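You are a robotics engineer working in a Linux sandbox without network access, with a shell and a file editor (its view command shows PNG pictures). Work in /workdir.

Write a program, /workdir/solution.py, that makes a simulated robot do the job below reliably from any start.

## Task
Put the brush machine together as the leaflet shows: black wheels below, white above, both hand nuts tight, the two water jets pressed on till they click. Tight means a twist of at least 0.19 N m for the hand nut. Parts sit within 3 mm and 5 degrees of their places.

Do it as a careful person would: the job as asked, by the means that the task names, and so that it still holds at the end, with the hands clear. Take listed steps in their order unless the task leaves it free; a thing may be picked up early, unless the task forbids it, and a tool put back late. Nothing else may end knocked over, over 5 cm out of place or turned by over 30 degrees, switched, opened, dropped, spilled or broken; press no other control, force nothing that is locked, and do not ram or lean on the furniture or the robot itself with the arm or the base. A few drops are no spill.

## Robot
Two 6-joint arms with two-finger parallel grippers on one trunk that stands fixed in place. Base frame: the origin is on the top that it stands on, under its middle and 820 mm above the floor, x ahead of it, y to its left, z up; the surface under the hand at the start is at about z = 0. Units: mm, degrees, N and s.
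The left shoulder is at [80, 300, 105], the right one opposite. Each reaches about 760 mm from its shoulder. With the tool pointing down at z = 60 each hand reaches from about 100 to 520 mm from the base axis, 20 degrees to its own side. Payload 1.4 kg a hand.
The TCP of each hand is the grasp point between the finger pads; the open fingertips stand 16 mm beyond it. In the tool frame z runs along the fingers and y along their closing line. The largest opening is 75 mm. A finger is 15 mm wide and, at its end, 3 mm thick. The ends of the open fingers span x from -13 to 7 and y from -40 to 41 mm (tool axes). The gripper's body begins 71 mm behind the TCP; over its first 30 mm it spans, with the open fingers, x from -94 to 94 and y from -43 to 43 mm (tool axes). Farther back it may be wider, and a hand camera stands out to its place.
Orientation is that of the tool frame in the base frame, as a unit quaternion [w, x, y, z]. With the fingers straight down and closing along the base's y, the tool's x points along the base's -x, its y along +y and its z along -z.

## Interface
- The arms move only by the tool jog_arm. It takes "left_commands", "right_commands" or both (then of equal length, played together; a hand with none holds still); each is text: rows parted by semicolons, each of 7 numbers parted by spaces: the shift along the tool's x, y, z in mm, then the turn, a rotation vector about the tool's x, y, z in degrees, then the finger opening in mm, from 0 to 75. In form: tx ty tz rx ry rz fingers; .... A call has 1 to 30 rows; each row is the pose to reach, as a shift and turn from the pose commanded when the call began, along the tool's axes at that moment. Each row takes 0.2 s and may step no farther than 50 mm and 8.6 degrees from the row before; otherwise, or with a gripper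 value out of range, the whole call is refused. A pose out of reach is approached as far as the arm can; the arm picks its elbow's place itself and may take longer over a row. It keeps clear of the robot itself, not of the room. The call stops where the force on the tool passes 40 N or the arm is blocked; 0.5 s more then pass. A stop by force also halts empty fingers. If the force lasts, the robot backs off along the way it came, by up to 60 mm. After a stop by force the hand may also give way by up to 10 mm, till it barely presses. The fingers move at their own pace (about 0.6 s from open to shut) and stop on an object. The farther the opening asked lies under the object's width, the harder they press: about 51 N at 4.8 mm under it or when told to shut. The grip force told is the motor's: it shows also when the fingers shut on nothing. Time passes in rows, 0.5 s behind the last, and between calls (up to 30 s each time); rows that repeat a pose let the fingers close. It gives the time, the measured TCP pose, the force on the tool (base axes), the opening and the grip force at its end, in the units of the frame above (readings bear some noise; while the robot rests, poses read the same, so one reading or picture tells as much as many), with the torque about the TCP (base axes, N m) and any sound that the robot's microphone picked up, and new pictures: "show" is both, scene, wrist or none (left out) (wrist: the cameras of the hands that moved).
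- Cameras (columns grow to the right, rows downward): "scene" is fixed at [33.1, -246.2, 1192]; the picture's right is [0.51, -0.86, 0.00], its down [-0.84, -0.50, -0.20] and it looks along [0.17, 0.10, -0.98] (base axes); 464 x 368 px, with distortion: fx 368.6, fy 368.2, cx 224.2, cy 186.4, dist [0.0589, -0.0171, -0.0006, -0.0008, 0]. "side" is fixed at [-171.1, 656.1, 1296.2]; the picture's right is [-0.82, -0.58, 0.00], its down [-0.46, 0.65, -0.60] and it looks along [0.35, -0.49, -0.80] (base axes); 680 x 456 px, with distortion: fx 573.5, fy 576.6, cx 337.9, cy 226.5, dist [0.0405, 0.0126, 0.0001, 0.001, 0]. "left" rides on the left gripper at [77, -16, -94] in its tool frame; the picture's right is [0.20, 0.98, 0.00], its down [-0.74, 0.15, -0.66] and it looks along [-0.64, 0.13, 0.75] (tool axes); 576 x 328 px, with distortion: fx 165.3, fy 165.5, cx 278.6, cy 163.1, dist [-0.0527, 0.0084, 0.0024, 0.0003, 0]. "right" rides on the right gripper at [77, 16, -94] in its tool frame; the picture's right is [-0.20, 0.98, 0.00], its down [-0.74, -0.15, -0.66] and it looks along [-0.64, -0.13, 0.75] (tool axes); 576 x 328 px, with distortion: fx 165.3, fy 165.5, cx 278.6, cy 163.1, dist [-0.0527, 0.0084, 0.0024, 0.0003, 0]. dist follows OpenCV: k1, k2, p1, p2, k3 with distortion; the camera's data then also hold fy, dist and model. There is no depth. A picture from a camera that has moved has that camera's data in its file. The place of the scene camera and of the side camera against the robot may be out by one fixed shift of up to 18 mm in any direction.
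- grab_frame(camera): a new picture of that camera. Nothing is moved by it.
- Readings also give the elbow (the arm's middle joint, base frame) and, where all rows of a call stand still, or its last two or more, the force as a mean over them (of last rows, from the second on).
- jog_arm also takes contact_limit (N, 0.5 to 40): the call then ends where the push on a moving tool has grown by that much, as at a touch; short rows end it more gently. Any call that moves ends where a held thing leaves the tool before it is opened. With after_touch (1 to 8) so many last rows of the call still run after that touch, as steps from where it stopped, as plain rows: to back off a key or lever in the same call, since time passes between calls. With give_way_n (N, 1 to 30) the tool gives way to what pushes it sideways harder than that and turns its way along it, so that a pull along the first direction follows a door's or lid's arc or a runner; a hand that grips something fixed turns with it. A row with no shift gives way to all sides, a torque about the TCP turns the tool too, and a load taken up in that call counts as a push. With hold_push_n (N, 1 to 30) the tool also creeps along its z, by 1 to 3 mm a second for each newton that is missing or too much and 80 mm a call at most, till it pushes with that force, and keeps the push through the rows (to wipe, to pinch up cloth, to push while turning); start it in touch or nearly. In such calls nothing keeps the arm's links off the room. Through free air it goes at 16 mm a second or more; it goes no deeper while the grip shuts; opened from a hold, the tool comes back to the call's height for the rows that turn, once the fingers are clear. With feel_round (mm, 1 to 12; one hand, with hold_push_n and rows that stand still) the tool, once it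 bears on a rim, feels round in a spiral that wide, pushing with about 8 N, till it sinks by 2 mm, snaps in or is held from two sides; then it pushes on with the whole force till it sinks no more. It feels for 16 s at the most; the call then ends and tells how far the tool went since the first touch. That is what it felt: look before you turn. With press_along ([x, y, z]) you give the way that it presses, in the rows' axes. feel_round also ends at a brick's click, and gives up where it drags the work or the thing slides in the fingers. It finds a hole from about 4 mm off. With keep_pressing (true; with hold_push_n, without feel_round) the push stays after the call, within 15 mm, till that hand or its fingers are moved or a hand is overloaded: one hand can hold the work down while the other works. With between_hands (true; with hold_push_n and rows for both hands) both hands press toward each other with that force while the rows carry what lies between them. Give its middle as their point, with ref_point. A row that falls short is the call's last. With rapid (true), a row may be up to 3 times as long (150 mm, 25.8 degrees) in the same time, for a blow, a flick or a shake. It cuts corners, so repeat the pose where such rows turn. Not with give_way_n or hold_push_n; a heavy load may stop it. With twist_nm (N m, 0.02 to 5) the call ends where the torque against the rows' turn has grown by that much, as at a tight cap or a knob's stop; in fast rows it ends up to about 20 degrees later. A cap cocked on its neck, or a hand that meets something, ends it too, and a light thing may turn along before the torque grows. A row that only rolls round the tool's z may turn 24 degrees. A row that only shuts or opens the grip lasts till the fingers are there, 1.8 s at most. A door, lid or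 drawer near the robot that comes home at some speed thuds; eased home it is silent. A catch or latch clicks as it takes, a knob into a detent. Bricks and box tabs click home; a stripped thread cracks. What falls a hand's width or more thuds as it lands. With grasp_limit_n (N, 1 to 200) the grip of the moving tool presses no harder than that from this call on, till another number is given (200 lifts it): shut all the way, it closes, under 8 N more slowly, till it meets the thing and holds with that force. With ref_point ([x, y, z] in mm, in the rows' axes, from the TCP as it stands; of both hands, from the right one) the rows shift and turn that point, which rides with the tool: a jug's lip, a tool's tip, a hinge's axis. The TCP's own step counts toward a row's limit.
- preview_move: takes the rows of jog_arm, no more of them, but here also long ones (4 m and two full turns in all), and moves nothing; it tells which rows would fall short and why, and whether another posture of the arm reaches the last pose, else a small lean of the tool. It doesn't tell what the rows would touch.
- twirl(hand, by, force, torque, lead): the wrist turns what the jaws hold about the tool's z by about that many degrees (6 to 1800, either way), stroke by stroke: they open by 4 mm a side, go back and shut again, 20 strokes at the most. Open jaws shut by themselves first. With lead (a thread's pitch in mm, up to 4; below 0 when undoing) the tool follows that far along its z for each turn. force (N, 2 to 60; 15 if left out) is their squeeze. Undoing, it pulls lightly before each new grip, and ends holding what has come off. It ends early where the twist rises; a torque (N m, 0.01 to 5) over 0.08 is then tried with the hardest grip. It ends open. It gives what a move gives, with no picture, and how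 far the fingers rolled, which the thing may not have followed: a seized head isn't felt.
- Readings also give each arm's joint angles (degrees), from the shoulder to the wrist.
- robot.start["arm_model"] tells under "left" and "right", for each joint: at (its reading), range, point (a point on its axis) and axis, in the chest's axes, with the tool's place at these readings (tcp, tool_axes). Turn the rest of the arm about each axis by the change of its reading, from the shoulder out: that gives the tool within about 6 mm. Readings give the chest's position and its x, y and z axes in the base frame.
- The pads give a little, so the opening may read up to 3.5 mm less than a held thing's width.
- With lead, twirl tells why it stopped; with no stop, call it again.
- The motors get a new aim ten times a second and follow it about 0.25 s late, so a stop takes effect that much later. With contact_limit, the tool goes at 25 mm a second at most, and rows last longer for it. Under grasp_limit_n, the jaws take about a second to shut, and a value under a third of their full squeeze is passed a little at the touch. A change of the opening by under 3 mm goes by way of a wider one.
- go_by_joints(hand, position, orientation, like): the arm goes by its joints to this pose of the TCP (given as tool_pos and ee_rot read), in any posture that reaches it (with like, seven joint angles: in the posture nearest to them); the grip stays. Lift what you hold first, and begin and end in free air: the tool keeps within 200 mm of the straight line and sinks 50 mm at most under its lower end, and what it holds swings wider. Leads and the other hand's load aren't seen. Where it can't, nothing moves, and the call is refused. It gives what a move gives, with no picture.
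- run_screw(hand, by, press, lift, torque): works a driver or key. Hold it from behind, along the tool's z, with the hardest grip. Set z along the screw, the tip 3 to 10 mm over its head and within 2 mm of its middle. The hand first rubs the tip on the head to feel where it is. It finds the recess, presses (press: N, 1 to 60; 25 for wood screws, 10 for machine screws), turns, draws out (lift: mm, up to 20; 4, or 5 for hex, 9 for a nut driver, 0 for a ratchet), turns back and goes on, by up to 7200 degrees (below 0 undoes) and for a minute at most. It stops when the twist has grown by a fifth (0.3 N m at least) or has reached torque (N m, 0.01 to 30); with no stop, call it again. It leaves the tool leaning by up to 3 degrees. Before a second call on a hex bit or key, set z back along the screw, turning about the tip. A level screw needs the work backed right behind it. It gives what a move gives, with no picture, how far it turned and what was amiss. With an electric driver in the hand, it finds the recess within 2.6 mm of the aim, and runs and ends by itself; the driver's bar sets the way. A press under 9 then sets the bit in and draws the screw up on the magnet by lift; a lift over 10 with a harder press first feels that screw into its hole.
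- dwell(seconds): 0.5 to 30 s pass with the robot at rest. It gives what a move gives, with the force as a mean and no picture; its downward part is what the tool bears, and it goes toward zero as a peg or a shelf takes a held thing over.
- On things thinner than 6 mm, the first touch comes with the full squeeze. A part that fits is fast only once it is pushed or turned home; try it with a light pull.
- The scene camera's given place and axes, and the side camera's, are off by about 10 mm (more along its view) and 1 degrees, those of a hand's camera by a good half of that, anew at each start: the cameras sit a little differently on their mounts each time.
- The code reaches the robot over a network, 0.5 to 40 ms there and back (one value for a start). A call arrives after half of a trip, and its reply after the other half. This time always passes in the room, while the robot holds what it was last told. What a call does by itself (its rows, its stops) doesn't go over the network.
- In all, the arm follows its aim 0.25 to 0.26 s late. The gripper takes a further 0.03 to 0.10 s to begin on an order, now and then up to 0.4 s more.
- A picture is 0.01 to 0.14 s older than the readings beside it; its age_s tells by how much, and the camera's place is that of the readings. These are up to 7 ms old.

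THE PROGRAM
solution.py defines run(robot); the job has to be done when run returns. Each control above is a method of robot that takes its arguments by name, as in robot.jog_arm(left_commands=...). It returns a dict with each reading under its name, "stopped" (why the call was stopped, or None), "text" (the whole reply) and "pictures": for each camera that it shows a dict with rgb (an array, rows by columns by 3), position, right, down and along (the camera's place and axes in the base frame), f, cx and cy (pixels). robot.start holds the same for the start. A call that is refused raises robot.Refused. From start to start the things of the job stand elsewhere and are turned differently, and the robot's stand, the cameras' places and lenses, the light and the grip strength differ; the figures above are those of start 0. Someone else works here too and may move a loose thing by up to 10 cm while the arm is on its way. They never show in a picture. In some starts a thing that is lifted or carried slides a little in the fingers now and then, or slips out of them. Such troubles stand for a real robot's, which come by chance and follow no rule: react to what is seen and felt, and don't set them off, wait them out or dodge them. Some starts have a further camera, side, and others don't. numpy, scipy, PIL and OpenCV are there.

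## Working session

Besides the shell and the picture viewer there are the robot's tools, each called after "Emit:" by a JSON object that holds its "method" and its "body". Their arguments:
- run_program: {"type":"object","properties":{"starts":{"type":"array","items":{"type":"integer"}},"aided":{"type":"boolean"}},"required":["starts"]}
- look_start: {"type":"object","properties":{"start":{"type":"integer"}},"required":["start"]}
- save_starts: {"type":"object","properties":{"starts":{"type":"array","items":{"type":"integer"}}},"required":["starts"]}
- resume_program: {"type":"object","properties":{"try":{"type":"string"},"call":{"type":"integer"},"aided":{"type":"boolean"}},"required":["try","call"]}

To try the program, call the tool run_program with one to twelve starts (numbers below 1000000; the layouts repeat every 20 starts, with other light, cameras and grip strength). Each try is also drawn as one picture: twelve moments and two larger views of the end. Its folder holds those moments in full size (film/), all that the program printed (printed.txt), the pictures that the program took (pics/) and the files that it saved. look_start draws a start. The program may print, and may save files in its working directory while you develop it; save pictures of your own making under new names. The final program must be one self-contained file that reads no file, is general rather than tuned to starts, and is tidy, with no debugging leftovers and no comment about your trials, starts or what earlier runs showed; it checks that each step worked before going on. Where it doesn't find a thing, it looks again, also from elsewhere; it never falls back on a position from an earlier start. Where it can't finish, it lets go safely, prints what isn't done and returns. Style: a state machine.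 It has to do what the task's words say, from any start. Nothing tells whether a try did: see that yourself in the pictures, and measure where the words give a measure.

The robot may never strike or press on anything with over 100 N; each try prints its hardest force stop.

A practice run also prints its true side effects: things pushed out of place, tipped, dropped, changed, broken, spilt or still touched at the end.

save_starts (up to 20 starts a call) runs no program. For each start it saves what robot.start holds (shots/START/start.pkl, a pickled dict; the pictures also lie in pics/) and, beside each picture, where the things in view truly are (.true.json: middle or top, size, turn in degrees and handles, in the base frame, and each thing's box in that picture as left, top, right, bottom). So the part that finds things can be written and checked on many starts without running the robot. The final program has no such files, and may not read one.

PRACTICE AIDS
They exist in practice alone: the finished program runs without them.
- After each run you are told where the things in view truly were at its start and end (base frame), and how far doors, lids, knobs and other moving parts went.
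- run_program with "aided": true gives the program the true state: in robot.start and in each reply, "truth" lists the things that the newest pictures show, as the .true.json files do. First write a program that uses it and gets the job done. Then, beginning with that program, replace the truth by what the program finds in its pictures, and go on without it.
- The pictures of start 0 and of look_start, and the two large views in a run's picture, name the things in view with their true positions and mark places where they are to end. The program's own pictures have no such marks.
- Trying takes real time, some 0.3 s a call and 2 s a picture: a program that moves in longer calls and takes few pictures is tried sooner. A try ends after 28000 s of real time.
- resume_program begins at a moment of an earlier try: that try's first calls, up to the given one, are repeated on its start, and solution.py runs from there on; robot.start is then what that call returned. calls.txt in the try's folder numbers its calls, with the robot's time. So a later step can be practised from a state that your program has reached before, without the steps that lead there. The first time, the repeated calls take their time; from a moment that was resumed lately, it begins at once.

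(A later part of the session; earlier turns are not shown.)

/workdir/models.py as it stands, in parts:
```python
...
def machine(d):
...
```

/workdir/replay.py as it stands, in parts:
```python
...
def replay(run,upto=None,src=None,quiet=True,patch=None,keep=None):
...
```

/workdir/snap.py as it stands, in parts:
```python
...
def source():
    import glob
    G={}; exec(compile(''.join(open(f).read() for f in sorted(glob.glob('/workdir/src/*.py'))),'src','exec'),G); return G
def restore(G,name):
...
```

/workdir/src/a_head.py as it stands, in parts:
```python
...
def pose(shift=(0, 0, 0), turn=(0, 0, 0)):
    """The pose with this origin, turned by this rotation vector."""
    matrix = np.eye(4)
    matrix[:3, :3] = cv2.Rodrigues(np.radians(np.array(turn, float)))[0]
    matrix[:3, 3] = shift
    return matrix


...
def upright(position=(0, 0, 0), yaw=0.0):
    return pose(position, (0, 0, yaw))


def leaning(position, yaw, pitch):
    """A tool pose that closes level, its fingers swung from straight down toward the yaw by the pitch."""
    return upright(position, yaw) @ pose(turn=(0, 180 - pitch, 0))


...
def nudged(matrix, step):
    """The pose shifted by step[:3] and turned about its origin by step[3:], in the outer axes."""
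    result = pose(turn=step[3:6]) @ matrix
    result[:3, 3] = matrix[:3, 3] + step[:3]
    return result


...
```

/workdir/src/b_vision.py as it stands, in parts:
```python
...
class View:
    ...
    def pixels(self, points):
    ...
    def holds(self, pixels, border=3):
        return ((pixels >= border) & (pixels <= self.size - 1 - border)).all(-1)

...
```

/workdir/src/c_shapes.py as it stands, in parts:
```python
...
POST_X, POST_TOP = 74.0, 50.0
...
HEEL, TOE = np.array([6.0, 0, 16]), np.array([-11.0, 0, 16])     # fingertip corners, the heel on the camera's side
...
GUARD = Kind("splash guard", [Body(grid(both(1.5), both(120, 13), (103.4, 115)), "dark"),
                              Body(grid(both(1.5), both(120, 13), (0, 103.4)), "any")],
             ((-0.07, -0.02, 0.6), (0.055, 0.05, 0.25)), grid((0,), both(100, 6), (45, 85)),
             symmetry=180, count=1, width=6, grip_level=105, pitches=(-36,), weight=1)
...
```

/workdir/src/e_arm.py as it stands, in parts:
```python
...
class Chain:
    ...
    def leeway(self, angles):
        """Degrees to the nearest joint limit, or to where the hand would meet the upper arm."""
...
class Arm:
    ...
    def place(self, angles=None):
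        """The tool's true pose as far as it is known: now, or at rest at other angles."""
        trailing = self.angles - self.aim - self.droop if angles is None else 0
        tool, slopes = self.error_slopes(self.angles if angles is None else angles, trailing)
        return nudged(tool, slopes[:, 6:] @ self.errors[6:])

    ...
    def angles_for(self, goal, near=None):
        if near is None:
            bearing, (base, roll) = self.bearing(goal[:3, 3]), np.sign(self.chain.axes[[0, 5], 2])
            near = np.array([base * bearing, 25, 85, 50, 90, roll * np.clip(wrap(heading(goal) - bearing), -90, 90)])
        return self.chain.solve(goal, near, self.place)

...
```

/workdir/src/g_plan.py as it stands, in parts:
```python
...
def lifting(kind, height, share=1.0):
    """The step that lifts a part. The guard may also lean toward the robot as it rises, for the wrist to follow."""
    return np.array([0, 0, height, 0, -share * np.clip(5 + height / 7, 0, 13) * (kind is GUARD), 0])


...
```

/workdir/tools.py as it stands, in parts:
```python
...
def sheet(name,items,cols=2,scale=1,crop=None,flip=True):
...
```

```bash
cd /workdir; cat runs/012_start70/printed.txt | cut -c1-150; sed -n '/^8[0-9] /,/^17[0-9] /p' runs/012_start70/trace.txt | cut -c1-200 | head -90
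```

```text
88 180 bring: the right arm was stopped: stopped in row 18 (right hand): the held thing left the tool; the commanded pose is now the measured one
142 314 bring: the right arm was stopped: stopped in row 28 (right hand): the held thing left the tool; the commanded pose is now the measured one
216 471 search: the splash pan is nowhere to be seen
286 626 search: the splash pan is nowhere to be seen
288 631 Not done: splash pan, sole brush, water jet, water jet, black wheel, black wheel, spacer ring, spacer ring, white wheel, white wheel, clamp di
81 159   look r macbas:1.00 watjet:0.65 watjet:0.78 splpan:0.69 | macbas[-1.5 -2.3 -0.3] y-0.5
84 171   settle [ 0.2  0.9  1.3  0.2 -0.1 -0.1] droop [ 0.7 -2.7  0.7  0.2  0.8  0.1]
85 173   fingers 0 F[ 0.8  0.7 -0.1] w50.1
86 173   look r macbas:0.98 watjet:0.66 watjet:0.45 splpan:0.60 | splpan[-1.7 -4.  -0.7] y-0.2 macbas[-1.5 -2.2 -0.3] y-0.5
87 175 > bring
88 180    !! stopped in row 18 (right hand): the held thing left the tool; the commanded pose is now the measured one {'heard': 'thud'}
88 180 TROUBLE bring: the right arm was stopped: stopped in row 18 (right hand): the held thing left the tool; the commanded pose is now the measured one
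88 180 > recover
90 182   fingers 67.0 F[0.9 0.6 0.8] w67.4
91 182   fingers 67.0 F[ 0.8  0.6 -0.1] w67.4
93 185 > choose
93 185 > search
95 189   look r macbas:0.91 watjet:1.00 watjet:0.96 blawhe:0.90 blawhe:0.90 sparin:0.73 solbru:0.94 cladis:0.93 cladis:0.91 hannut:0.96 whiwhe:0.86 whiwhe:0.87 | macbas[-2.  -2.  -0.1] y-0.4
97 193   look r macbas:0.90 watjet:0.94 watjet:0.90 blawhe:0.80 blawhe:0.89 solbru:1.00 cladis:0.92 cladis:0.95 hannut:1.00 whiwhe:0.71 whiwhe:0.90 splgua:0.94 | macbas[-2.  -1.9 -0.1] y-0.4
99 197   look r macbas:0.92 watjet:0.93 watjet:0.92 solbru:1.00 splgua:0.90 | macbas[-2.1 -1.9 -0.1] y-0.4
101 201   look r macbas:0.94 | macbas[-2.1 -1.9 -0.1] y-0.4
101 201   find splash pan -
103 205   look r macbas:0.89 watjet:1.00 watjet:1.00 blawhe:0.90 blawhe:0.95 sparin:1.00 sparin:0.95 whiwhe:0.70 splgua:0.90 | macbas[-2.1 -1.9 -0.1] y-0.4
103 205   find splash pan [282.1  34.2   0. ] [ 1.1  1.2 -6.5] y0.5 t0.0/6
103 205   look r macbas:0.90 watjet:1.00 watjet:1.00 blawhe:0.90 blawhe:0.95 sparin:1.00 sparin:0.95 whiwhe:0.70 splgua:0.90 splpan:0.62 | macbas[-2.1 -1.8 -0.1] y-0.4
103 205 > choose
103 205   plan splpan left direct False at [281.3  33.4   3.8] head -89 pitch 14 q [ 51.  18. 106.  45.  82. -39.]
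103 205 > pick
108 231   settle [ 0.6 -1.3  1.5 -0.2 -0.2 -0.1] droop [ 1.3 -2.4  1.1  0.2  0.7 -0.3]
109 231   look l macbas:0.77 splpan:0.46 | splpan[-0.6 -2.  -1.9] y-1.0 t0.1/6 macbas[-2.1 -1.9 -0.1] y-0.4
112 234   look l macbas:0.82 splpan:0.46 | macbas[-2.  -1.9 -0.1] y-0.4
115 246   settle [ 0.8 -0.1  2.1  0.1 -0.2  0.2] droop [ 0.9 -4.7 -5.1  7.   2.8  0.5]
116 247   fingers 0 F[ 0.8 -0.7  3.8] w50.5
117 247   look l macbas:0.84 splpan:0.51 | splpan[-1.1 -3.1 -1.6] y-0.8 t1.4/6 macbas[-2.  -0.9 -0.1] y-0.4
118 249 > set_down
120 251   look l macbas:0.91 splpan:0.57 | splpan[-0.5 -3.8 -1.2] y-0.8 t1.2/5 macbas[-2.  -0.9 -0.1] y-0.4
122 260   settle [ 0.2  0.3 -0.9 -0.1  0.3  0. ] droop [ 0.3 -4.1  0.3 -0.2  0.5  0.2]
124 264   fingers 67.0 F[-0.3  0.  -0.2] w67.2
126 266 > choose
126 266   plan splpan right direct True at [225.9  54.2   0. ] head 90 pitch 32 q [ 59.  15. 115.  24.  72. -30.]
126 266 > pick
131 289   settle [ 1.4  0.4 -0.9 -0.2  0.  -0.1] droop [ 0.8  3.8  2.   1.   1.2 -0.8]
132 289   look r macbas:0.93 watjet:0.75 watjet:0.63 splpan:0.81 | splpan[-2.8 -2.7 -0.7] y-0.9 macbas[-1.8 -1.  -0.1] y-0.4
135 292   look r macbas:0.76 watjet:0.76 watjet:0.72 splpan:0.70 | macbas[-1.8 -1.  -0.1] y-0.4
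138 304   settle [ 0.4  0.5  1.4  0.2 -0.1  0.1] droop [ 0.6 -4.   2.   1.   0.4  0.5]
139 306   fingers 0 F[-0.8  0.2  0.4] w49.9
140 306   look r macbas:0.79 watjet:0.73 watjet:0.88 splpan:0.70 | splpan[-2.1 -2.8 -0.9] y-1.0 macbas[-1.8 -1.  -0.1] y-0.4
141 308 > bring
142 314    !! stopped in row 28 (right hand): the held thing left the tool; the commanded pose is now the measured one {}
142 314 TROUBLE bring: the right arm was stopped: stopped in row 28 (right hand): the held thing left the tool; the commanded pose is now the measured one
142 314 > recover
144 316   fingers 67.0 F[-0.2 -0.5 -0.6] w67.2
145 317   fingers 67.0 F[-0.3 -1.6 -1.3] w67.2
147 320 > choose
147 320 > search
149 322   look r macbas:0.87 watjet:1.00 watjet:0.93 blawhe:0.96 blawhe:0.92 sparin:0.81 solbru:0.96 cladis:0.97 cladis:0.91 hannut:1.00 whiwhe:0.81 whiwhe:0.86 | macbas[-1.8 -0.9 -0. ] y-0.4
151 327   look r macbas:0.90 watjet:0.94 watjet:0.91 blawhe:0.80 blawhe:0.94 solbru:1.00 cladis:0.98 cladis:0.94 hannut:1.00 whiwhe:0.68 whiwhe:0.88 splgua:0.94 | macbas[-1.8 -0.9  0. ] y-0.4
153 330   look r macbas:0.78 watjet:0.93 watjet:0.92 solbru:1.00 splgua:0.90 | macbas[-1.8 -0.9  0. ] y-0.4
155 335   look r macbas:0.70 watjet:0.79 watjet:0.65 blawhe:0.81 blawhe:0.78 sparin:0.90 sparin:0.81 solbru:0.78 whiwhe:0.87 splgua:0.92 | macbas[-1.8 -0.9 -0. ] y-0.4
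155 335   find splash pan -
157 339   look r macbas:0.75 cladis:0.87 hannut:1.00 hannut:1.00 whiwhe:0.89 whiwhe:0.88 splgua:0.91 | macbas[-1.8 -0.9 -0. ] y-0.4
157 339   find splash pan -
159 343   look r macbas:0.80 watjet:0.80 watjet:0.62 blawhe:0.83 sparin:0.97 sparin:0.73 solbru:0.77 whiwhe:0.62 splgua:0.95 | macbas[-1.9 -1.9 -0. ] y-0.4
159 343   find splash pan -
161 349   look r macbas:0.76 blawhe:1.00 solbru:0.91 cladis:0.92 cladis:0.92 hannut:0.95 whiwhe:0.82 whiwhe:0.86 splgua:0.93 | macbas[-1.9 -1.9 -0. ] y-0.4
161 349   find splash pan -
163 354   look r macbas:0.69 watjet:0.96 watjet:1.00 blawhe:1.00 blawhe:0.89 solbru:0.53 splgua:0.86 | macbas[-1.9 -1.8 -0. ] y-0.4
163 354   find splash pan -
165 357   look r macbas:0.58 solbru:0.80 cladis:0.88 cladis:0.95 whiwhe:0.81 whiwhe:0.81 splgua:0.95 | macbas[-1.9 -1.8  0. ] y-0.4
165 357   find splash pan -
167 362   look r macbas:0.93 solbru:0.90 cladis:0.87 whiwhe:0.51 splgua:0.88 | macbas[-1.9 -1.9  0. ] y-0.4
167 362   find splash pan -
169 366   look r macbas:0.85 watjet:0.85 watjet:0.83 blawhe:0.85 sparin:0.97 sparin:0.95 solbru:1.00 cladis:0.97 cladis:0.99 hannut:1.00 hannut:0.89 whiwhe:0.84 whiwhe:0.89 splgua:0.86 | macbas[-1.8 -
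169 366   find splash pan -
171 372   look r macbas:0.33 watjet:0.80 watjet:0.61 blawhe:0.71 sparin:0.72 sparin:0.72 | macbas[-1.9 -1.8  0. ] y-0.4
```

View /workdir/runs/012_start70/film.png

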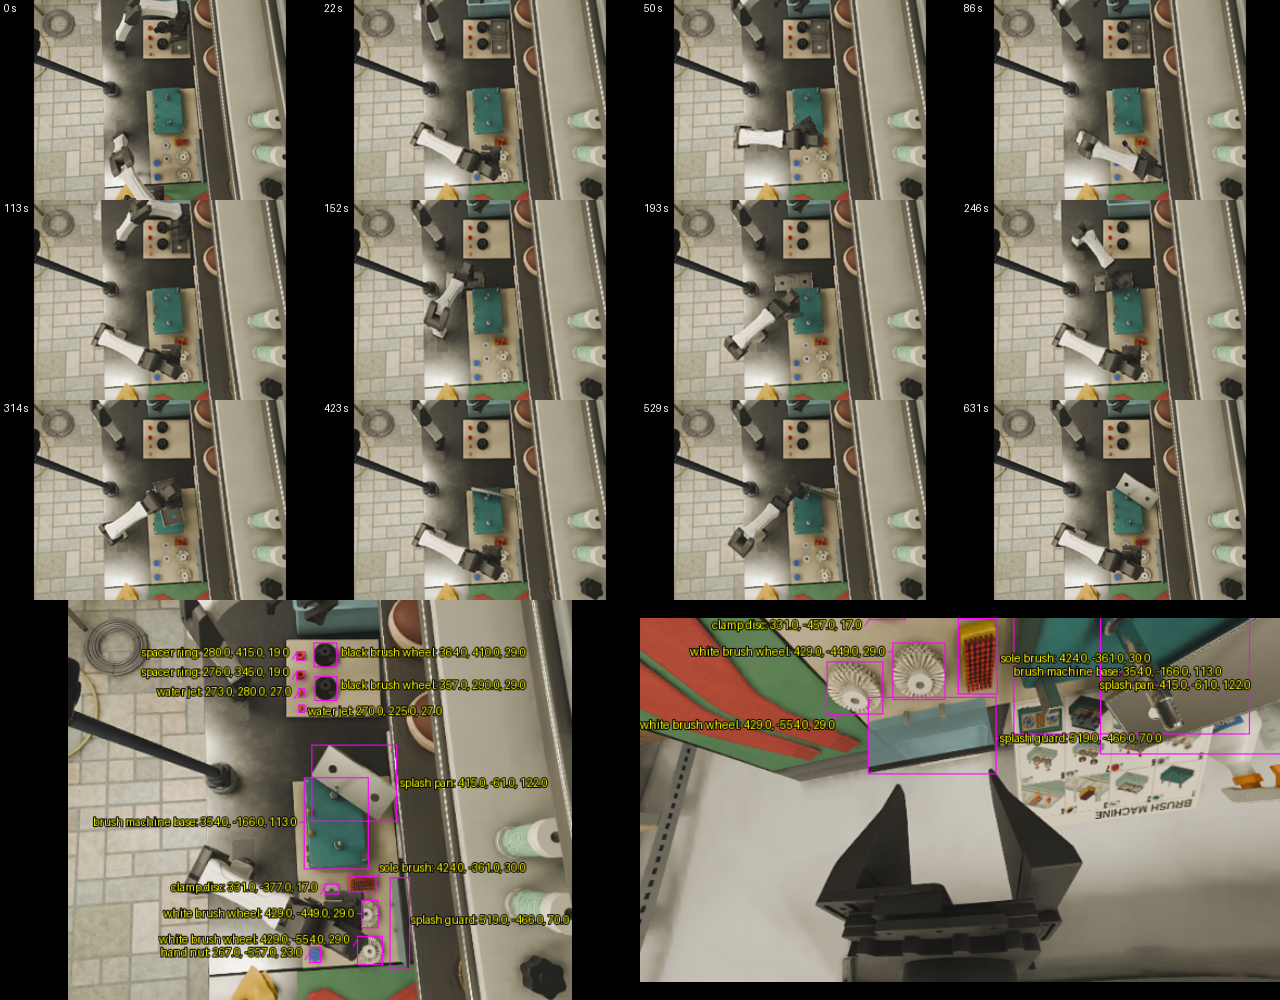

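```bash
cd /workdir; export OMP_NUM_THREADS=1; timeout 200 python3 replay.py 014_start15 837,838,842,843,856,857 "raw=1,cols=2,scale=1.5"; python3 -c "
from PIL import Image; print(Image.open('/workdir/tmp/v.png').size)"; cat tools.py | head -60; cat exp5.py
```

```text
(1728, 1476)
import pickle, json, numpy as np, cv2, os, glob
STARTS=[0,1,2,3,4,5,7,8,9,10,11,12,13,14,15,17,18,19]
def load(s): return pickle.load(open(f'/workdir/shots/{s}/start.pkl','rb'))
def truth(s):
    out={}
    allt=[]
    for c in ['scene','side','left','right']:
        p=f'/workdir/shots/{s}/pics/000_{c}.true.json'
        if os.path.exists(p):
            for t in json.load(open(p))['things']:
                k=(t['name'],tuple(t['centre']))
                if k not in out: out[k]=t
    return list(out.values())
def save(name,rgb,scale=1):
    if scale!=1: rgb=cv2.resize(rgb,None,fx=scale,fy=scale,interpolation=cv2.INTER_CUBIC)
    cv2.imwrite('/workdir/tmp/'+name,rgb[...,::-1])
def camK(c): return np.array([[c['f'],0,c['cx']],[0,c['fy'],c['cy']],[0,0,1.]])
def camR(c): return np.array([c['right'],c['down'],c['along']],float).T
def ray(c,uv):
    x=cv2.undistortPoints(np.array([[uv]],float),camK(c),np.array(c['dist'],float))[0,0]
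    d=camR(c)@np.r_[x,1]; return np.array(c['position'],float),d/np.linalg.norm(d)
def tri(*obs):
    A=np.zeros((3,3));b=np.zeros(3)
    for c,uv in obs:
        o,d=ray(c,uv); M=np.eye(3)-np.outer(d,d); A+=M;b+=M@o
    return np.linalg.solve(A,b)
def onz(c,uv,z):
    o,d=ray(c,uv); return o+d*(z-o[2])/d[2]
def runlog(n):
    d=sorted(glob.glob(f'/workdir/runs/{n}*'))[0]
    return pickle.load(open(d+'/log.pkl','rb'))
def pics(L):
    return [(i,e['tag'],c,p) for i,e in enumerate(L['log']) if e.get('pictures') for c,p in e['pictures'].items()]
def sheet(name,items,cols=2,scale=1,crop=None,flip=True):
    ims=[]
    for t,im in items:
        if crop: im=im[crop[1]:crop[3],crop[0]:crop[2]]
        if flip: im=im[::-1,::-1]
        im=cv2.resize(np.ascontiguousarray(im),None,fx=scale,fy=scale,interpolation=cv2.INTER_CUBIC)
        cv2.putText(im,str(t),(3,14),0,.5,(255,0,255),1); ims.append(im)
    h=max(i.shape[0] for i in ims); w=max(i.shape[1] for i in ims)
    ims=[np.pad(i,((0,h-i.shape[0]),(0,w-i.shape[1]),(0,0))) for i in ims]
    while len(ims)%cols: ims.append(ims[0]*0)
    save(name,np.vstack([np.hstack(ims[i:i+cols]) for i in range(0,len(ims),cols)]))
def dev_run(robot):
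    n=which(robot); J=Job(robot)
    if n not in (11,13,15):
        J.to_do=J.to_do[:2]; old=Planner.plan
        def plan(p,step,parts,relays):
            if step.kind is SOLE and not relays:
                arm=p.bench.right; roll,pitch={0:(16,34),3:(16,14)}[n]
                cost,g=p.grasp_for(arm,parts[0],pitch,0,roll); say('forced',cost); return Plan(parts[0],arm,g,False)
            return old(p,step,parts,relays)
        Planner.plan=plan; Job.inspect=lambda j:State.FINISH
    J.run()
```

View /workdir/tmp/v.png

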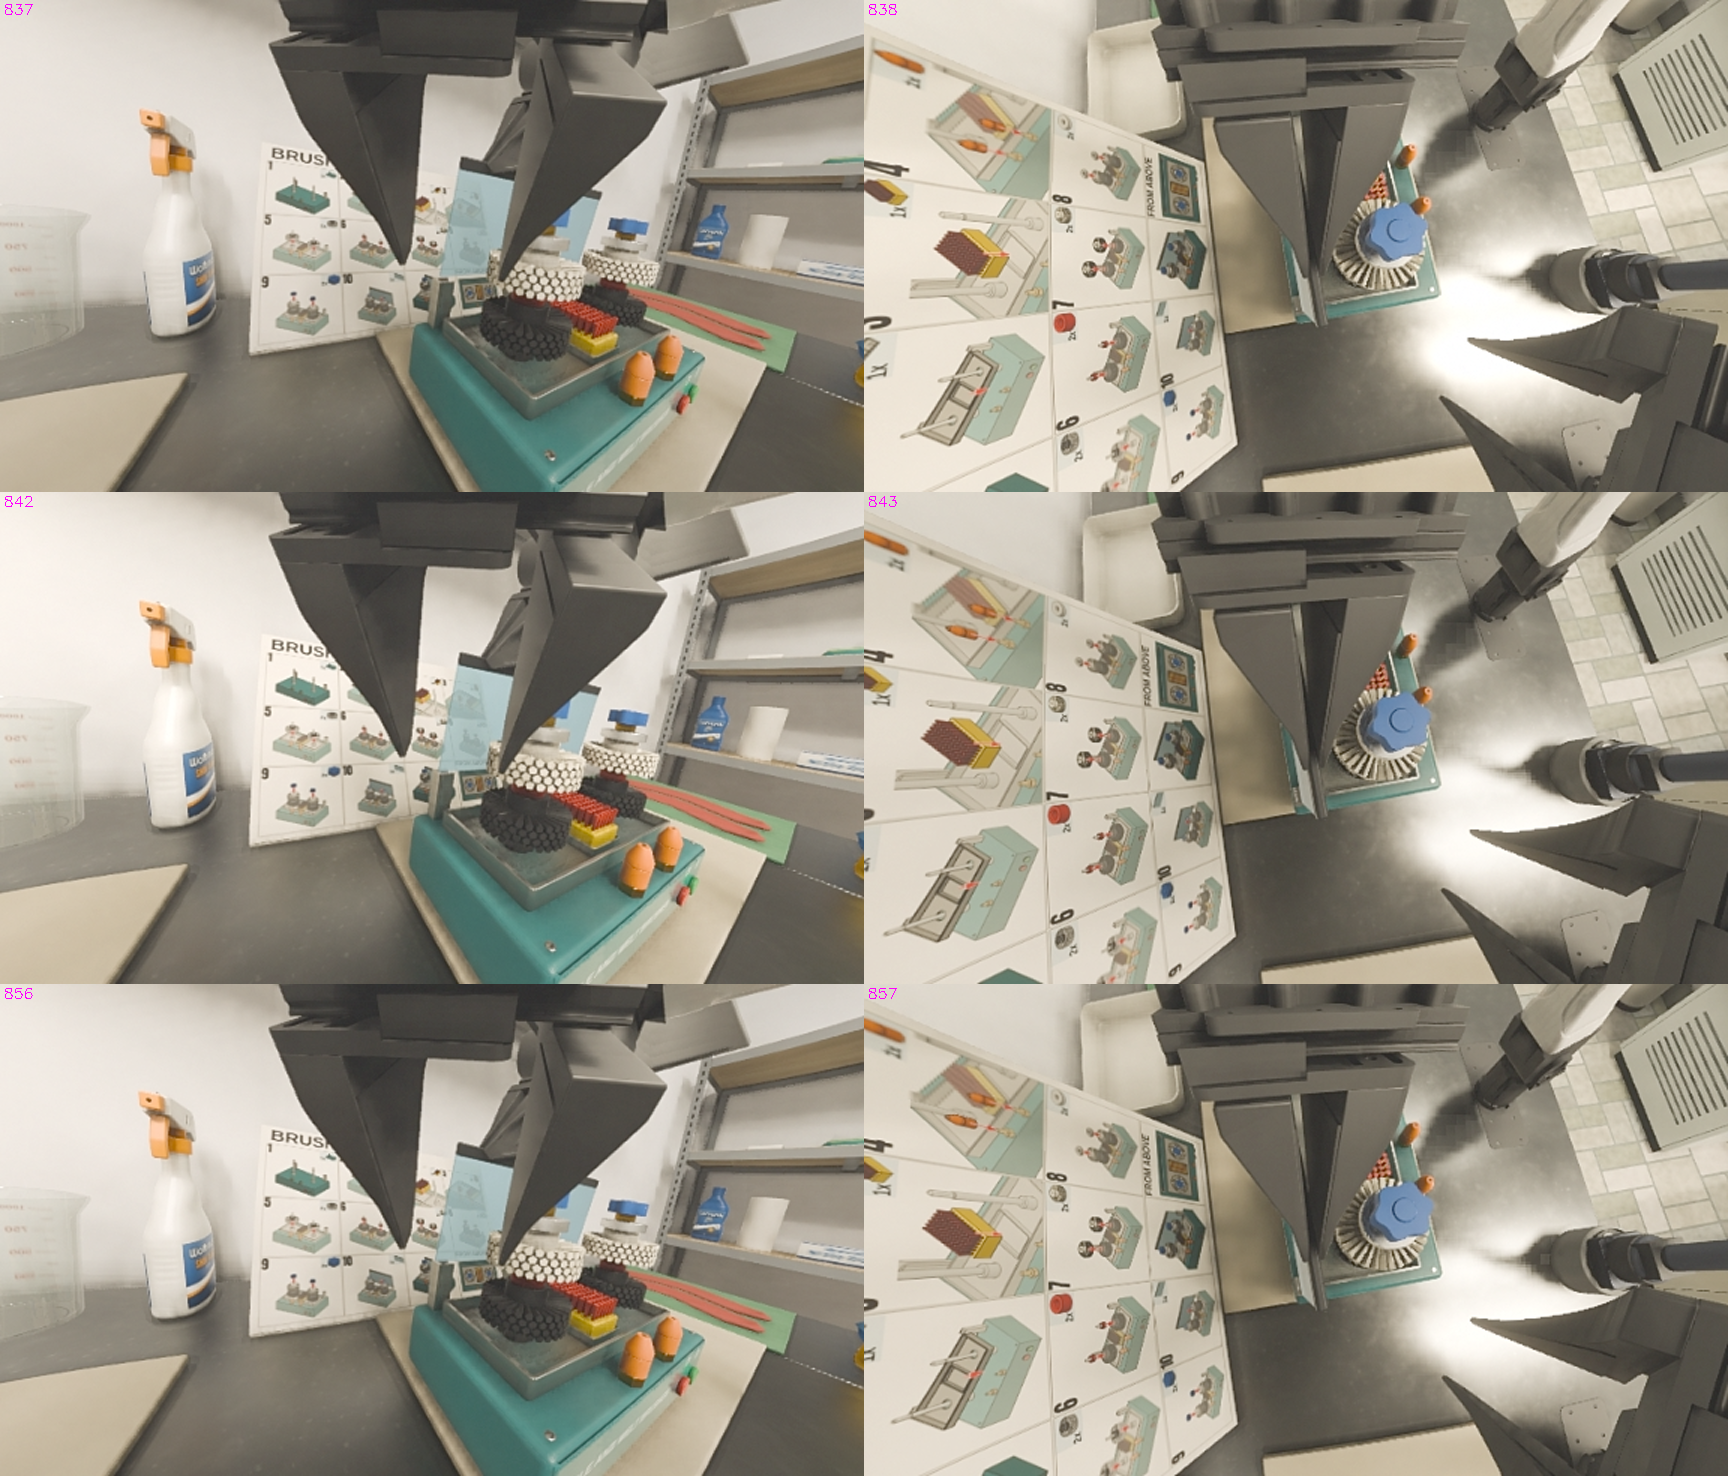

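```bash
cd /workdir; export OMP_NUM_THREADS=1; cat > post1.py <<'E'
import sys, numpy as np, cv2
from replay import replay
from tools import sheet
run=sys.argv[1]; G=replay(run,int(sys.argv[2]) or None); J=G['J']; M=J.bench.machine.place(); out=[]
for n,l in G['looks'].items():
    for side in (1,-1):
        p=G['apply'](G['inverse'](l['camera'])@M,(74,side*116,48))
        px=l['view'].pixels(p)
        if p[2]>20 and l['view'].holds(px,22) and not G['hidden_by'](l['hand']+[x for x,nm in zip(l['pairs'],l['names']) if 'machine' not in nm],p[None],4)[0]:
            out.append((p[2],n,side,px,l))
out.sort(key=lambda o:o[0]); it=[]; last=[]
for d,n,side,px,l in out:
    if any(abs(n-m)<4 and s==side for m,s in last): continue
    last.append((n,side)); x,y=px.round().astype(int); it.append(('%d %d %.0f'%(n,side,d),(255*(l['view'].rgb[y-22:y+22,x-22:x+22]/255)**.6).astype(np.uint8)))
    if len(it)==20: break
sheet('v.png',it,5,7)
E
timeout 550 python3 post1.py 014_start15 0
```

```text
(no output)
```

View /workdir/tmp/v.png

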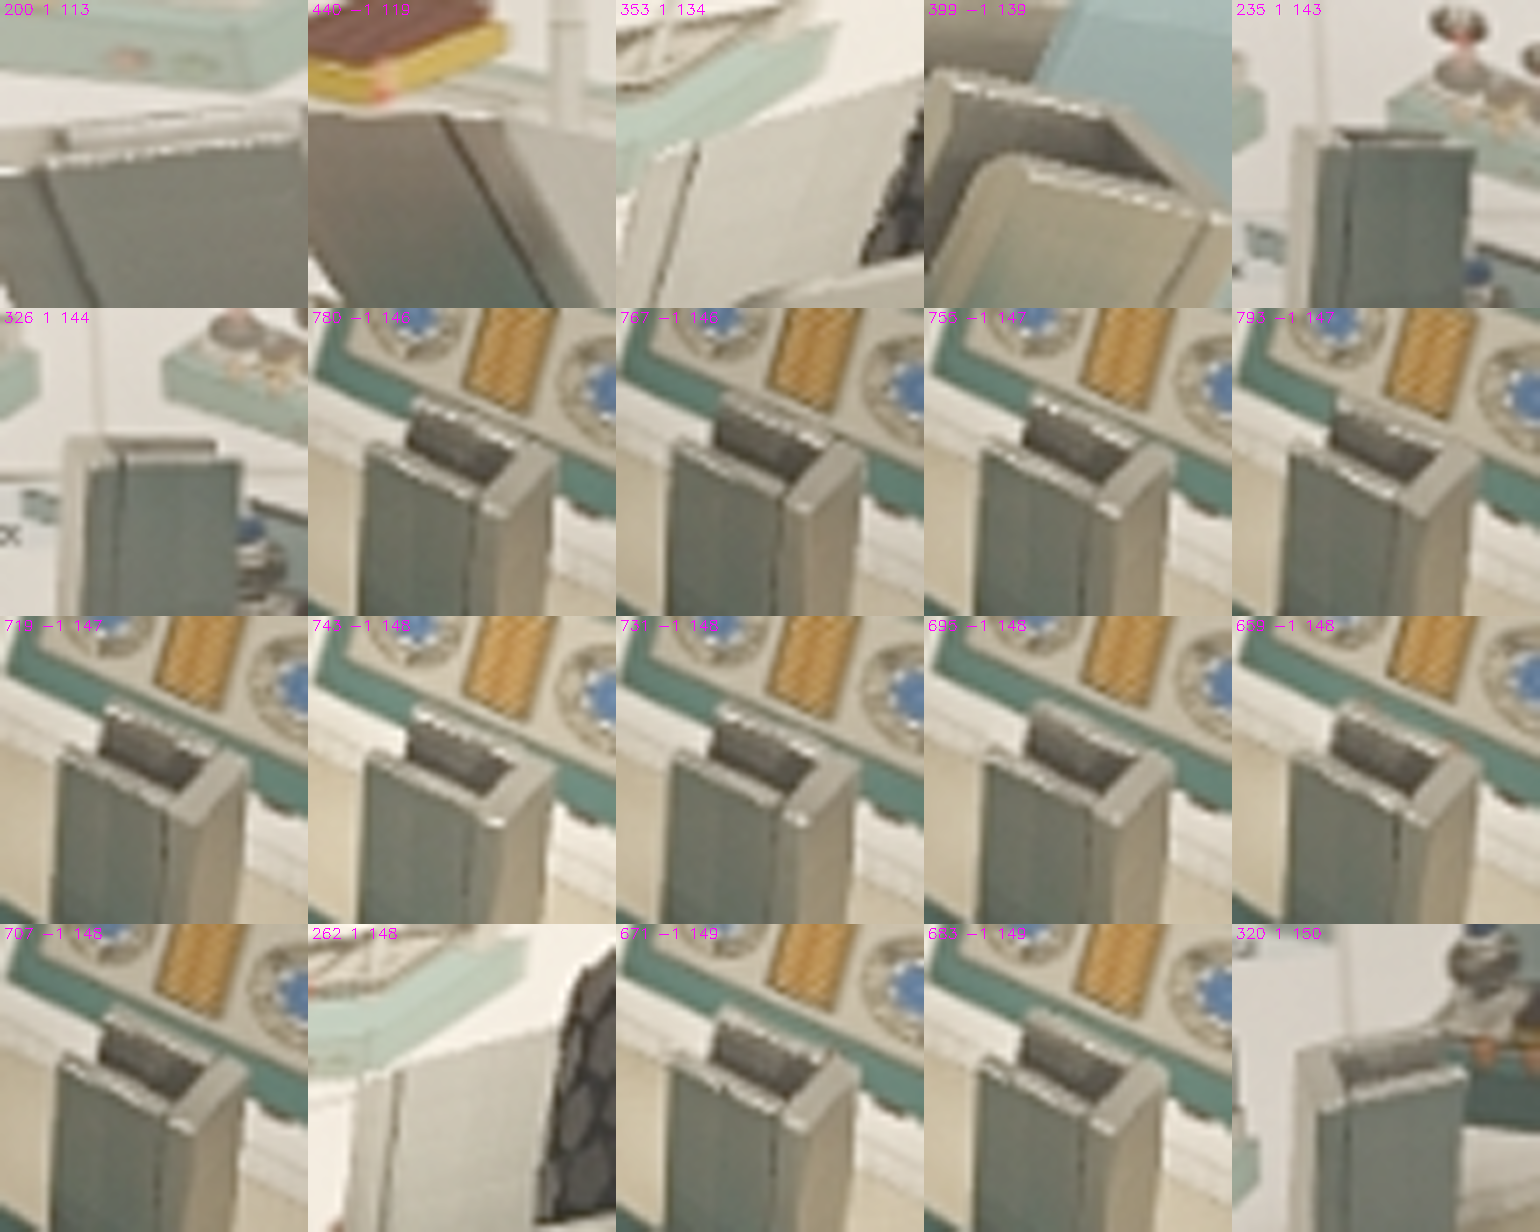

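```bash
cd /workdir; export OMP_NUM_THREADS=1; cat snap.py | head -40; ls tmp/*.pkl | grep -v survey | head -40; cat > g6.py <<'E'
from snap import *
G=source(); globals().update({k:v for k,v in G.items() if not k.startswith('__')}); np.set_printoptions(precision=0,suppress=True,linewidth=200)
for name in ('011_start62_927','011_start61_870','011_start48_848'):
  J=restore(G,name); b=J.bench; a=b.right; print(name,a.errors[:6])
  for j4 in (-8,-4,0,4,8):
    a.errors[3]=j4
    base=b.machine.place()@upright((POST_X,0,0),-90)
    for tilt in (-4,-3,0,3):
      s=''
      for h in (36,43,60,68):
        s+=' | h%d:'%h
        for share in (0,.5,1):
            T=nudged(nudged(base,(0,0,0,tilt,0,0)),lifting(GUARD,h,share))@leaning((-85,0,105),0,-36)@pose(-TOE)
            q=a.angles_for(T); s+=' %.0f'%a.chain.leeway(q)
      print('  j4',j4,'tilt',tilt,s,q)
E
timeout 200 python3 g6.py
```

```text
"""snap.py run:n ... -> tmp/snap_run_n.pkl (arms' errors, angles, things); restore(name) rebuilds a Job under the current source."""
import sys, pickle, numpy as np
def take(run,n):
    from replay import replay, log
    G=replay(run,n,keep=[]); J=G['J']; b=J.bench
    who=lambda p: None if p is None else getattr(p,'side','machine')
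    d=dict(start=log(run)['start'],to_do=len(J.to_do),
           arms={a.side:dict(errors=a.errors,angles=a.angles,aim=a.aim,width=a.width,camera=a.camera.pose,droop=a.droop) for a in (b.left,b.right)},
           things=[(t.kind.name,t.pose,who(t.parent),t in J.mounted.values()) for t in b.things])
    pickle.dump(d,open('/workdir/tmp/snap_%s_%d.pkl'%(run,n),'wb'))
def source():
    import glob
    G={}; exec(compile(''.join(open(f).read() for f in sorted(glob.glob('/workdir/src/*.py'))),'src','exec'),G); return G
def restore(G,name):
    d=pickle.load(open('/workdir/tmp/snap_%s.pkl'%name,'rb'))
    class R:
        start=d['start']
        class Refused(Exception): pass
    J=G['Job'](R); b=J.bench; J.to_do=J.to_do[len(J.to_do)-d['to_do']:]; J.located=True
    for a in (b.left,b.right):
        s=d['arms'][a.side]; a.errors,a.angles,a.aim,a.width,a.camera.pose,a.droop=(s[k] for k in('errors','angles','aim','width','camera','droop')); a.in_step=True
    K={k.name:k for k in (G['MACHINE'],*G['PARTS'])}
    for name,p,parent,m in d['things']:
        t=b.add(K[name],p,[.3]*6)
        if name=='machine base': b.machine=t
        if parent: t.parent=getattr(b,parent)
        if parent in('left','right'): t.parent.held=t
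        if m: J.mounted[len(J.mounted)]=t
    return J
if __name__=='__main__':
    for a in sys.argv[1:]:
        run,n=a.split(':'); take(run,int(n)); print(a,flush=True)
tmp/cams.pkl
tmp/dims.pkl
tmp/fr1.pkl
tmp/fr_007_start1.pkl
tmp/fr_007_start3.pkl
tmp/g4_<function run at 0x7f0012ac0d60>.pkl
tmp/h3_0.pkl
tmp/h3_1.pkl
tmp/held_008_start1.pkl
tmp/held_008_start3.pkl
tmp/held_008_start7.pkl
tmp/held_009_start1.pkl
tmp/held_009_start10.pkl
tmp/held_009_start2.pkl
tmp/held_009_start4.pkl
tmp/held_009_start5.pkl
tmp/held_009_start9.pkl
tmp/log.pkl
tmp/looks_010_start20.pkl
tmp/looks_010_start21.pkl
tmp/looks_010_start22.pkl
tmp/looks_010_start23.pkl
tmp/looks_010_start24.pkl
tmp/looks_010_start25.pkl
tmp/looks_010_start28.pkl
tmp/looks_010_start29.pkl
tmp/looks_010_start30.pkl
tmp/looks_010_start34.pkl
tmp/looks_010_start41.pkl
tmp/snap_011_start45_120.pkl
tmp/snap_011_start48_848.pkl
tmp/snap_011_start54_296.pkl
tmp/snap_011_start54_298.pkl
tmp/snap_011_start61_870.pkl
tmp/snap_011_start62_927.pkl
tmp/tub.pkl
011_start62_927 [ 0.  0.  0. -7.  0. -2.]
  j4 -8 tilt -4  | h36: -9 1 9 | h43: -11 0 9 | h60: -18 -3 9 | h68: -23 -5 7 [ 15.  16.  69.  81.  62. 109.]
  j4 -8 tilt -3  | h36: -9 1 10 | h43: -11 0 9 | h60: -18 -3 9 | h68: -22 -5 7 [ 14.  15.  69.  81.  60. 109.]
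  j4 -8 tilt 0  | h36: -8 2 11 | h43: -10 1 11 | h60: -16 -2 10 | h68: -20 -4 8 [ 12.  15.  71.  80.  57. 107.]
  j4 -8 tilt 3  | h36: -7 3 11 | h43: -9 2 11 | h60: -15 -1 10 | h68: -18 -4 8 [ 11.  14.  72.  80.  53. 105.]
  j4 -4 tilt -4  | h36: -5 5 9 | h43: -7 4 9 | h60: -14 1 9 | h68: -19 -1 9 [ 15.  16.  69.  77.  62. 109.]
  j4 -4 tilt -3  | h36: -5 5 10 | h43: -7 4 9 | h60: -14 1 9 | h68: -18 -1 9 [ 14.  15.  69.  77.  60. 109.]
  j4 -4 tilt 0  | h36: -4 6 11 | h43: -6 5 11 | h60: -12 2 11 | h68: -16 -0 11 [ 12.  15.  71.  76.  57. 107.]
  j4 -4 tilt 3  | h36: -3 7 13 | h43: -5 6 13 | h60: -11 3 13 | h68: -14 0 12 [ 11.  14.  72.  76.  53. 105.]
  j4 0 tilt -4  | h36: -1 9 9 | h43: -3 8 9 | h60: -10 5 9 | h68: -15 3 9 [ 15.  16.  69.  73.  62. 109.]
  j4 0 tilt -3  | h36: -1 9 10 | h43: -3 8 9 | h60: -10 5 9 | h68: -14 3 9 [ 14.  15.  69.  73.  60. 109.]
  j4 0 tilt 0  | h36: 0 10 11 | h43: -2 9 11 | h60: -8 6 11 | h68: -12 4 11 [ 12.  15.  71.  72.  57. 107.]
  j4 0 tilt 3  | h36: 1 11 13 | h43: -1 10 13 | h60: -7 7 13 | h68: -10 4 13 [ 11.  14.  72.  72.  53. 105.]
  j4 4 tilt -4  | h36: 3 9 9 | h43: 1 9 9 | h60: -6 9 9 | h68: -11 7 9 [ 15.  16.  69.  69.  62. 109.]
  j4 4 tilt -3  | h36: 3 10 10 | h43: 1 10 9 | h60: -6 9 9 | h68: -10 7 9 [ 14.  15.  69.  69.  60. 109.]
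  j4 4 tilt 0  | h36: 4 12 11 | h43: 2 11 11 | h60: -4 10 11 | h68: -8 8 11 [ 12.  15.  71.  68.  57. 107.]
  j4 4 tilt 3  | h36: 5 13 13 | h43: 3 13 13 | h60: -3 11 13 | h68: -6 8 13 [ 11.  14.  72.  68.  53. 105.]
  j4 8 tilt -4  | h36: 7 9 9 | h43: 5 9 9 | h60: -2 9 9 | h68: -8 9 9 [ 15.  16.  69.  65.  62. 109.]
  j4 8 tilt -3  | h36: 7 10 10 | h43: 5 10 9 | h60: -2 10 9 | h68: -6 10 9 [ 14.  15.  69.  65.  60. 109.]
  j4 8 tilt 0  | h36: 8 12 11 | h43: 6 11 11 | h60: -0 11 11 | h68: -4 11 11 [ 12.  15.  71.  64.  57. 107.]
  j4 8 tilt 3  | h36: 9 13 13 | h43: 7 13 13 | h60: 1 13 13 | h68: -2 12 13 [ 11.  14.  72.  64.  53. 105.]
011_start61_870 [-0. -0. -0. -2. -3.  6.]
  j4 -8 tilt -4  | h36: -6 3 12 | h43: -8 2 11 | h60: -14 -1 10 | h68: -17 -3 8 [ 19.  12.  73.  80.  66. 104.]
  j4 -8 tilt -3  | h36: -5 4 12 | h43: -7 3 12 | h60: -13 -0 10 | h68: -16 -3 8 [ 18.  12.  74.  80.  65. 103.]
  j4 -8 tilt 0  | h36: -4 4 13 | h43: -6 4 12 | h60: -12 1 11 | h68: -14 -2 9 [ 16.  11.  75.  79.  61. 102.]
  j4 -8 tilt 3  | h36: -3 5 13 | h43: -5 4 13 | h60: -11 1 12 | h68: -13 -1 10 [ 14.  10.  77.  78.  58. 100.]
  j4 -4 tilt -4  | h36: -2 7 14 | h43: -4 6 14 | h60: -10 3 14 | h68: -13 1 12 [ 19.  12.  73.  76.  66. 104.]
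  j4 -4 tilt -3  | h36: -1 8 15 | h43: -3 7 15 | h60: -9 4 14 | h68: -12 1 12 [ 18.  12.  74.  76.  65. 103.]
  j4 -4 tilt 0  | h36: -0 8 17 | h43: -2 8 16 | h60: -8 5 15 | h68: -10 2 13 [ 16.  11.  75.  75.  61. 102.]
  j4 -4 tilt 3  | h36: 1 9 17 | h43: -1 8 17 | h60: -6 5 16 | h68: -9 3 14 [ 14.  10.  77.  74.  58. 100.]
  j4 0 tilt -4  | h36: 2 11 14 | h43: 0 10 14 | h60: -6 7 14 | h68: -9 5 14 [ 19.  12.  73.  72.  66. 104.]
  j4 0 tilt -3  | h36: 3 12 15 | h43: 1 11 15 | h60: -5 8 15 | h68: -8 5 15 [ 18.  12.  74.  72.  65. 103.]
  j4 0 tilt 0  | h36: 4 12 17 | h43: 2 12 16 | h60: -4 9 16 | h68: -6 6 16 [ 16.  11.  75.  71.  61. 102.]
  j4 0 tilt 3  | h36: 5 13 18 | h43: 3 12 18 | h60: -3 9 18 | h68: -5 7 18 [ 14.  10.  77.  70.  58. 100.]
  j4 4 tilt -4  | h36: 6 15 14 | h43: 4 14 14 | h60: -2 11 14 | h68: -5 9 14 [ 19.  12.  73.  68.  66. 104.]
  j4 4 tilt -3  | h36: 7 16 15 | h43: 5 15 15 | h60: -1 12 15 | h68: -4 9 15 [ 18.  12.  74.  68.  65. 103.]
  j4 4 tilt 0  | h36: 8 16 17 | h43: 6 16 16 | h60: 0 13 16 | h68: -2 10 16 [ 16.  11.  75.  67.  61. 102.]
  j4 4 tilt 3  | h36: 9 17 18 | h43: 7 16 18 | h60: 1 13 18 | h68: -1 11 18 [ 14.  10.  77.  66.  58. 100.]
  j4 8 tilt -4  | h36: 10 15 14 | h43: 8 15 14 | h60: 2 15 14 | h68: -1 13 14 [ 19.  12.  73.  64.  66. 104.]
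  j4 8 tilt -3  | h36: 11 16 15 | h43: 9 15 15 | h60: 3 15 15 | h68: -0 13 15 [ 18.  12.  74.  64.  65. 103.]
  j4 8 tilt 0  | h36: 12 17 17 | h43: 10 17 16 | h60: 4 17 16 | h68: 2 14 16 [ 16.  11.  75.  63.  61. 102.]
  j4 8 tilt 3  | h36: 13 19 18 | h43: 11 19 18 | h60: 5 17 18 | h68: 3 15 18 [ 14.  10.  77.  62.  58. 100.]
011_start48_848 [-0.  0. -0. -2. -0. -3.]
  j4 -8 tilt -4  | h36: -6 3 7 | h43: -8 2 7 | h60: -13 -1 7 | h68: -16 -3 7 [ 16.  11.  75.  80.  63. 111.]
  j4 -8 tilt -3  | h36: -5 4 7 | h43: -7 3 7 | h60: -13 -0 7 | h68: -16 -3 7 [ 16.  11.  75.  80.  62. 111.]
  j4 -8 tilt 0  | h36: -5 4 9 | h43: -6 3 9 | h60: -12 0 9 | h68: -14 -2 9 [ 14.  10.  77.  79.  58. 109.]
  j4 -8 tilt 3  | h36: -4 5 11 | h43: -6 4 11 | h60: -11 1 11 | h68: -13 -1 9 [ 12.   9.  78.  79.  54. 107.]
  j4 -4 tilt -4  | h36: -2 7 7 | h43: -4 6 7 | h60: -9 3 7 | h68: -12 1 7 [ 16.  11.  75.  76.  63. 111.]
  j4 -4 tilt -3  | h36: -1 8 7 | h43: -3 7 7 | h60: -9 4 7 | h68: -12 1 7 [ 16.  11.  75.  76.  62. 111.]
  j4 -4 tilt 0  | h36: -0 8 9 | h43: -2 7 9 | h60: -8 4 9 | h68: -10 2 9 [ 14.  10.  77.  75.  58. 109.]
  j4 -4 tilt 3  | h36: 0 9 11 | h43: -2 8 11 | h60: -7 5 11 | h68: -9 3 11 [ 12.   9.  78.  75.  54. 107.]
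  j4 0 tilt -4  | h36: 2 7 7 | h43: 0 7 7 | h60: -5 7 7 | h68: -8 5 7 [ 16.  11.  75.  72.  63. 111.]
  j4 0 tilt -3  | h36: 3 8 7 | h43: 1 8 7 | h60: -5 8 7 | h68: -8 5 7 [ 16.  11.  75.  72.  62. 111.]
  j4 0 tilt 0  | h36: 3 9 9 | h43: 2 9 9 | h60: -4 8 9 | h68: -6 6 9 [ 14.  10.  77.  71.  58. 109.]
  j4 0 tilt 3  | h36: 4 11 11 | h43: 2 11 11 | h60: -3 9 11 | h68: -5 7 11 [ 12.   9.  78.  71.  54. 107.]
  j4 4 tilt -4  | h36: 6 7 7 | h43: 4 7 7 | h60: -1 7 7 | h68: -4 7 7 [ 16.  11.  75.  68.  63. 111.]
  j4 4 tilt -3  | h36: 7 8 7 | h43: 5 8 7 | h60: -1 8 7 | h68: -4 8 7 [ 16.  11.  75.  68.  62. 111.]
  j4 4 tilt 0  | h36: 7 9 9 | h43: 6 9 9 | h60: 0 9 9 | h68: -2 9 9 [ 14.  10.  77.  67.  58. 109.]
  j4 4 tilt 3  | h36: 8 11 11 | h43: 6 11 11 | h60: 1 11 11 | h68: -1 11 11 [ 12.   9.  78.  67.  54. 107.]
  j4 8 tilt -4  | h36: 8 7 7 | h43: 8 7 7 | h60: 3 7 7 | h68: 0 7 7 [ 16.  11.  75.  64.  63. 111.]
  j4 8 tilt -3  | h36: 8 8 7 | h43: 8 8 7 | h60: 3 8 7 | h68: 0 8 7 [ 16.  11.  75.  64.  62. 111.]
  j4 8 tilt 0  | h36: 10 9 9 | h43: 10 9 9 | h60: 4 9 9 | h68: 2 9 9 [ 14.  10.  77.  63.  58. 109.]
  j4 8 tilt 3  | h36: 12 11 11 | h43: 10 11 11 | h60: 5 11 11 | h68: 3 11 11 [ 12.   9.  78.  63.  54. 107.]
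```

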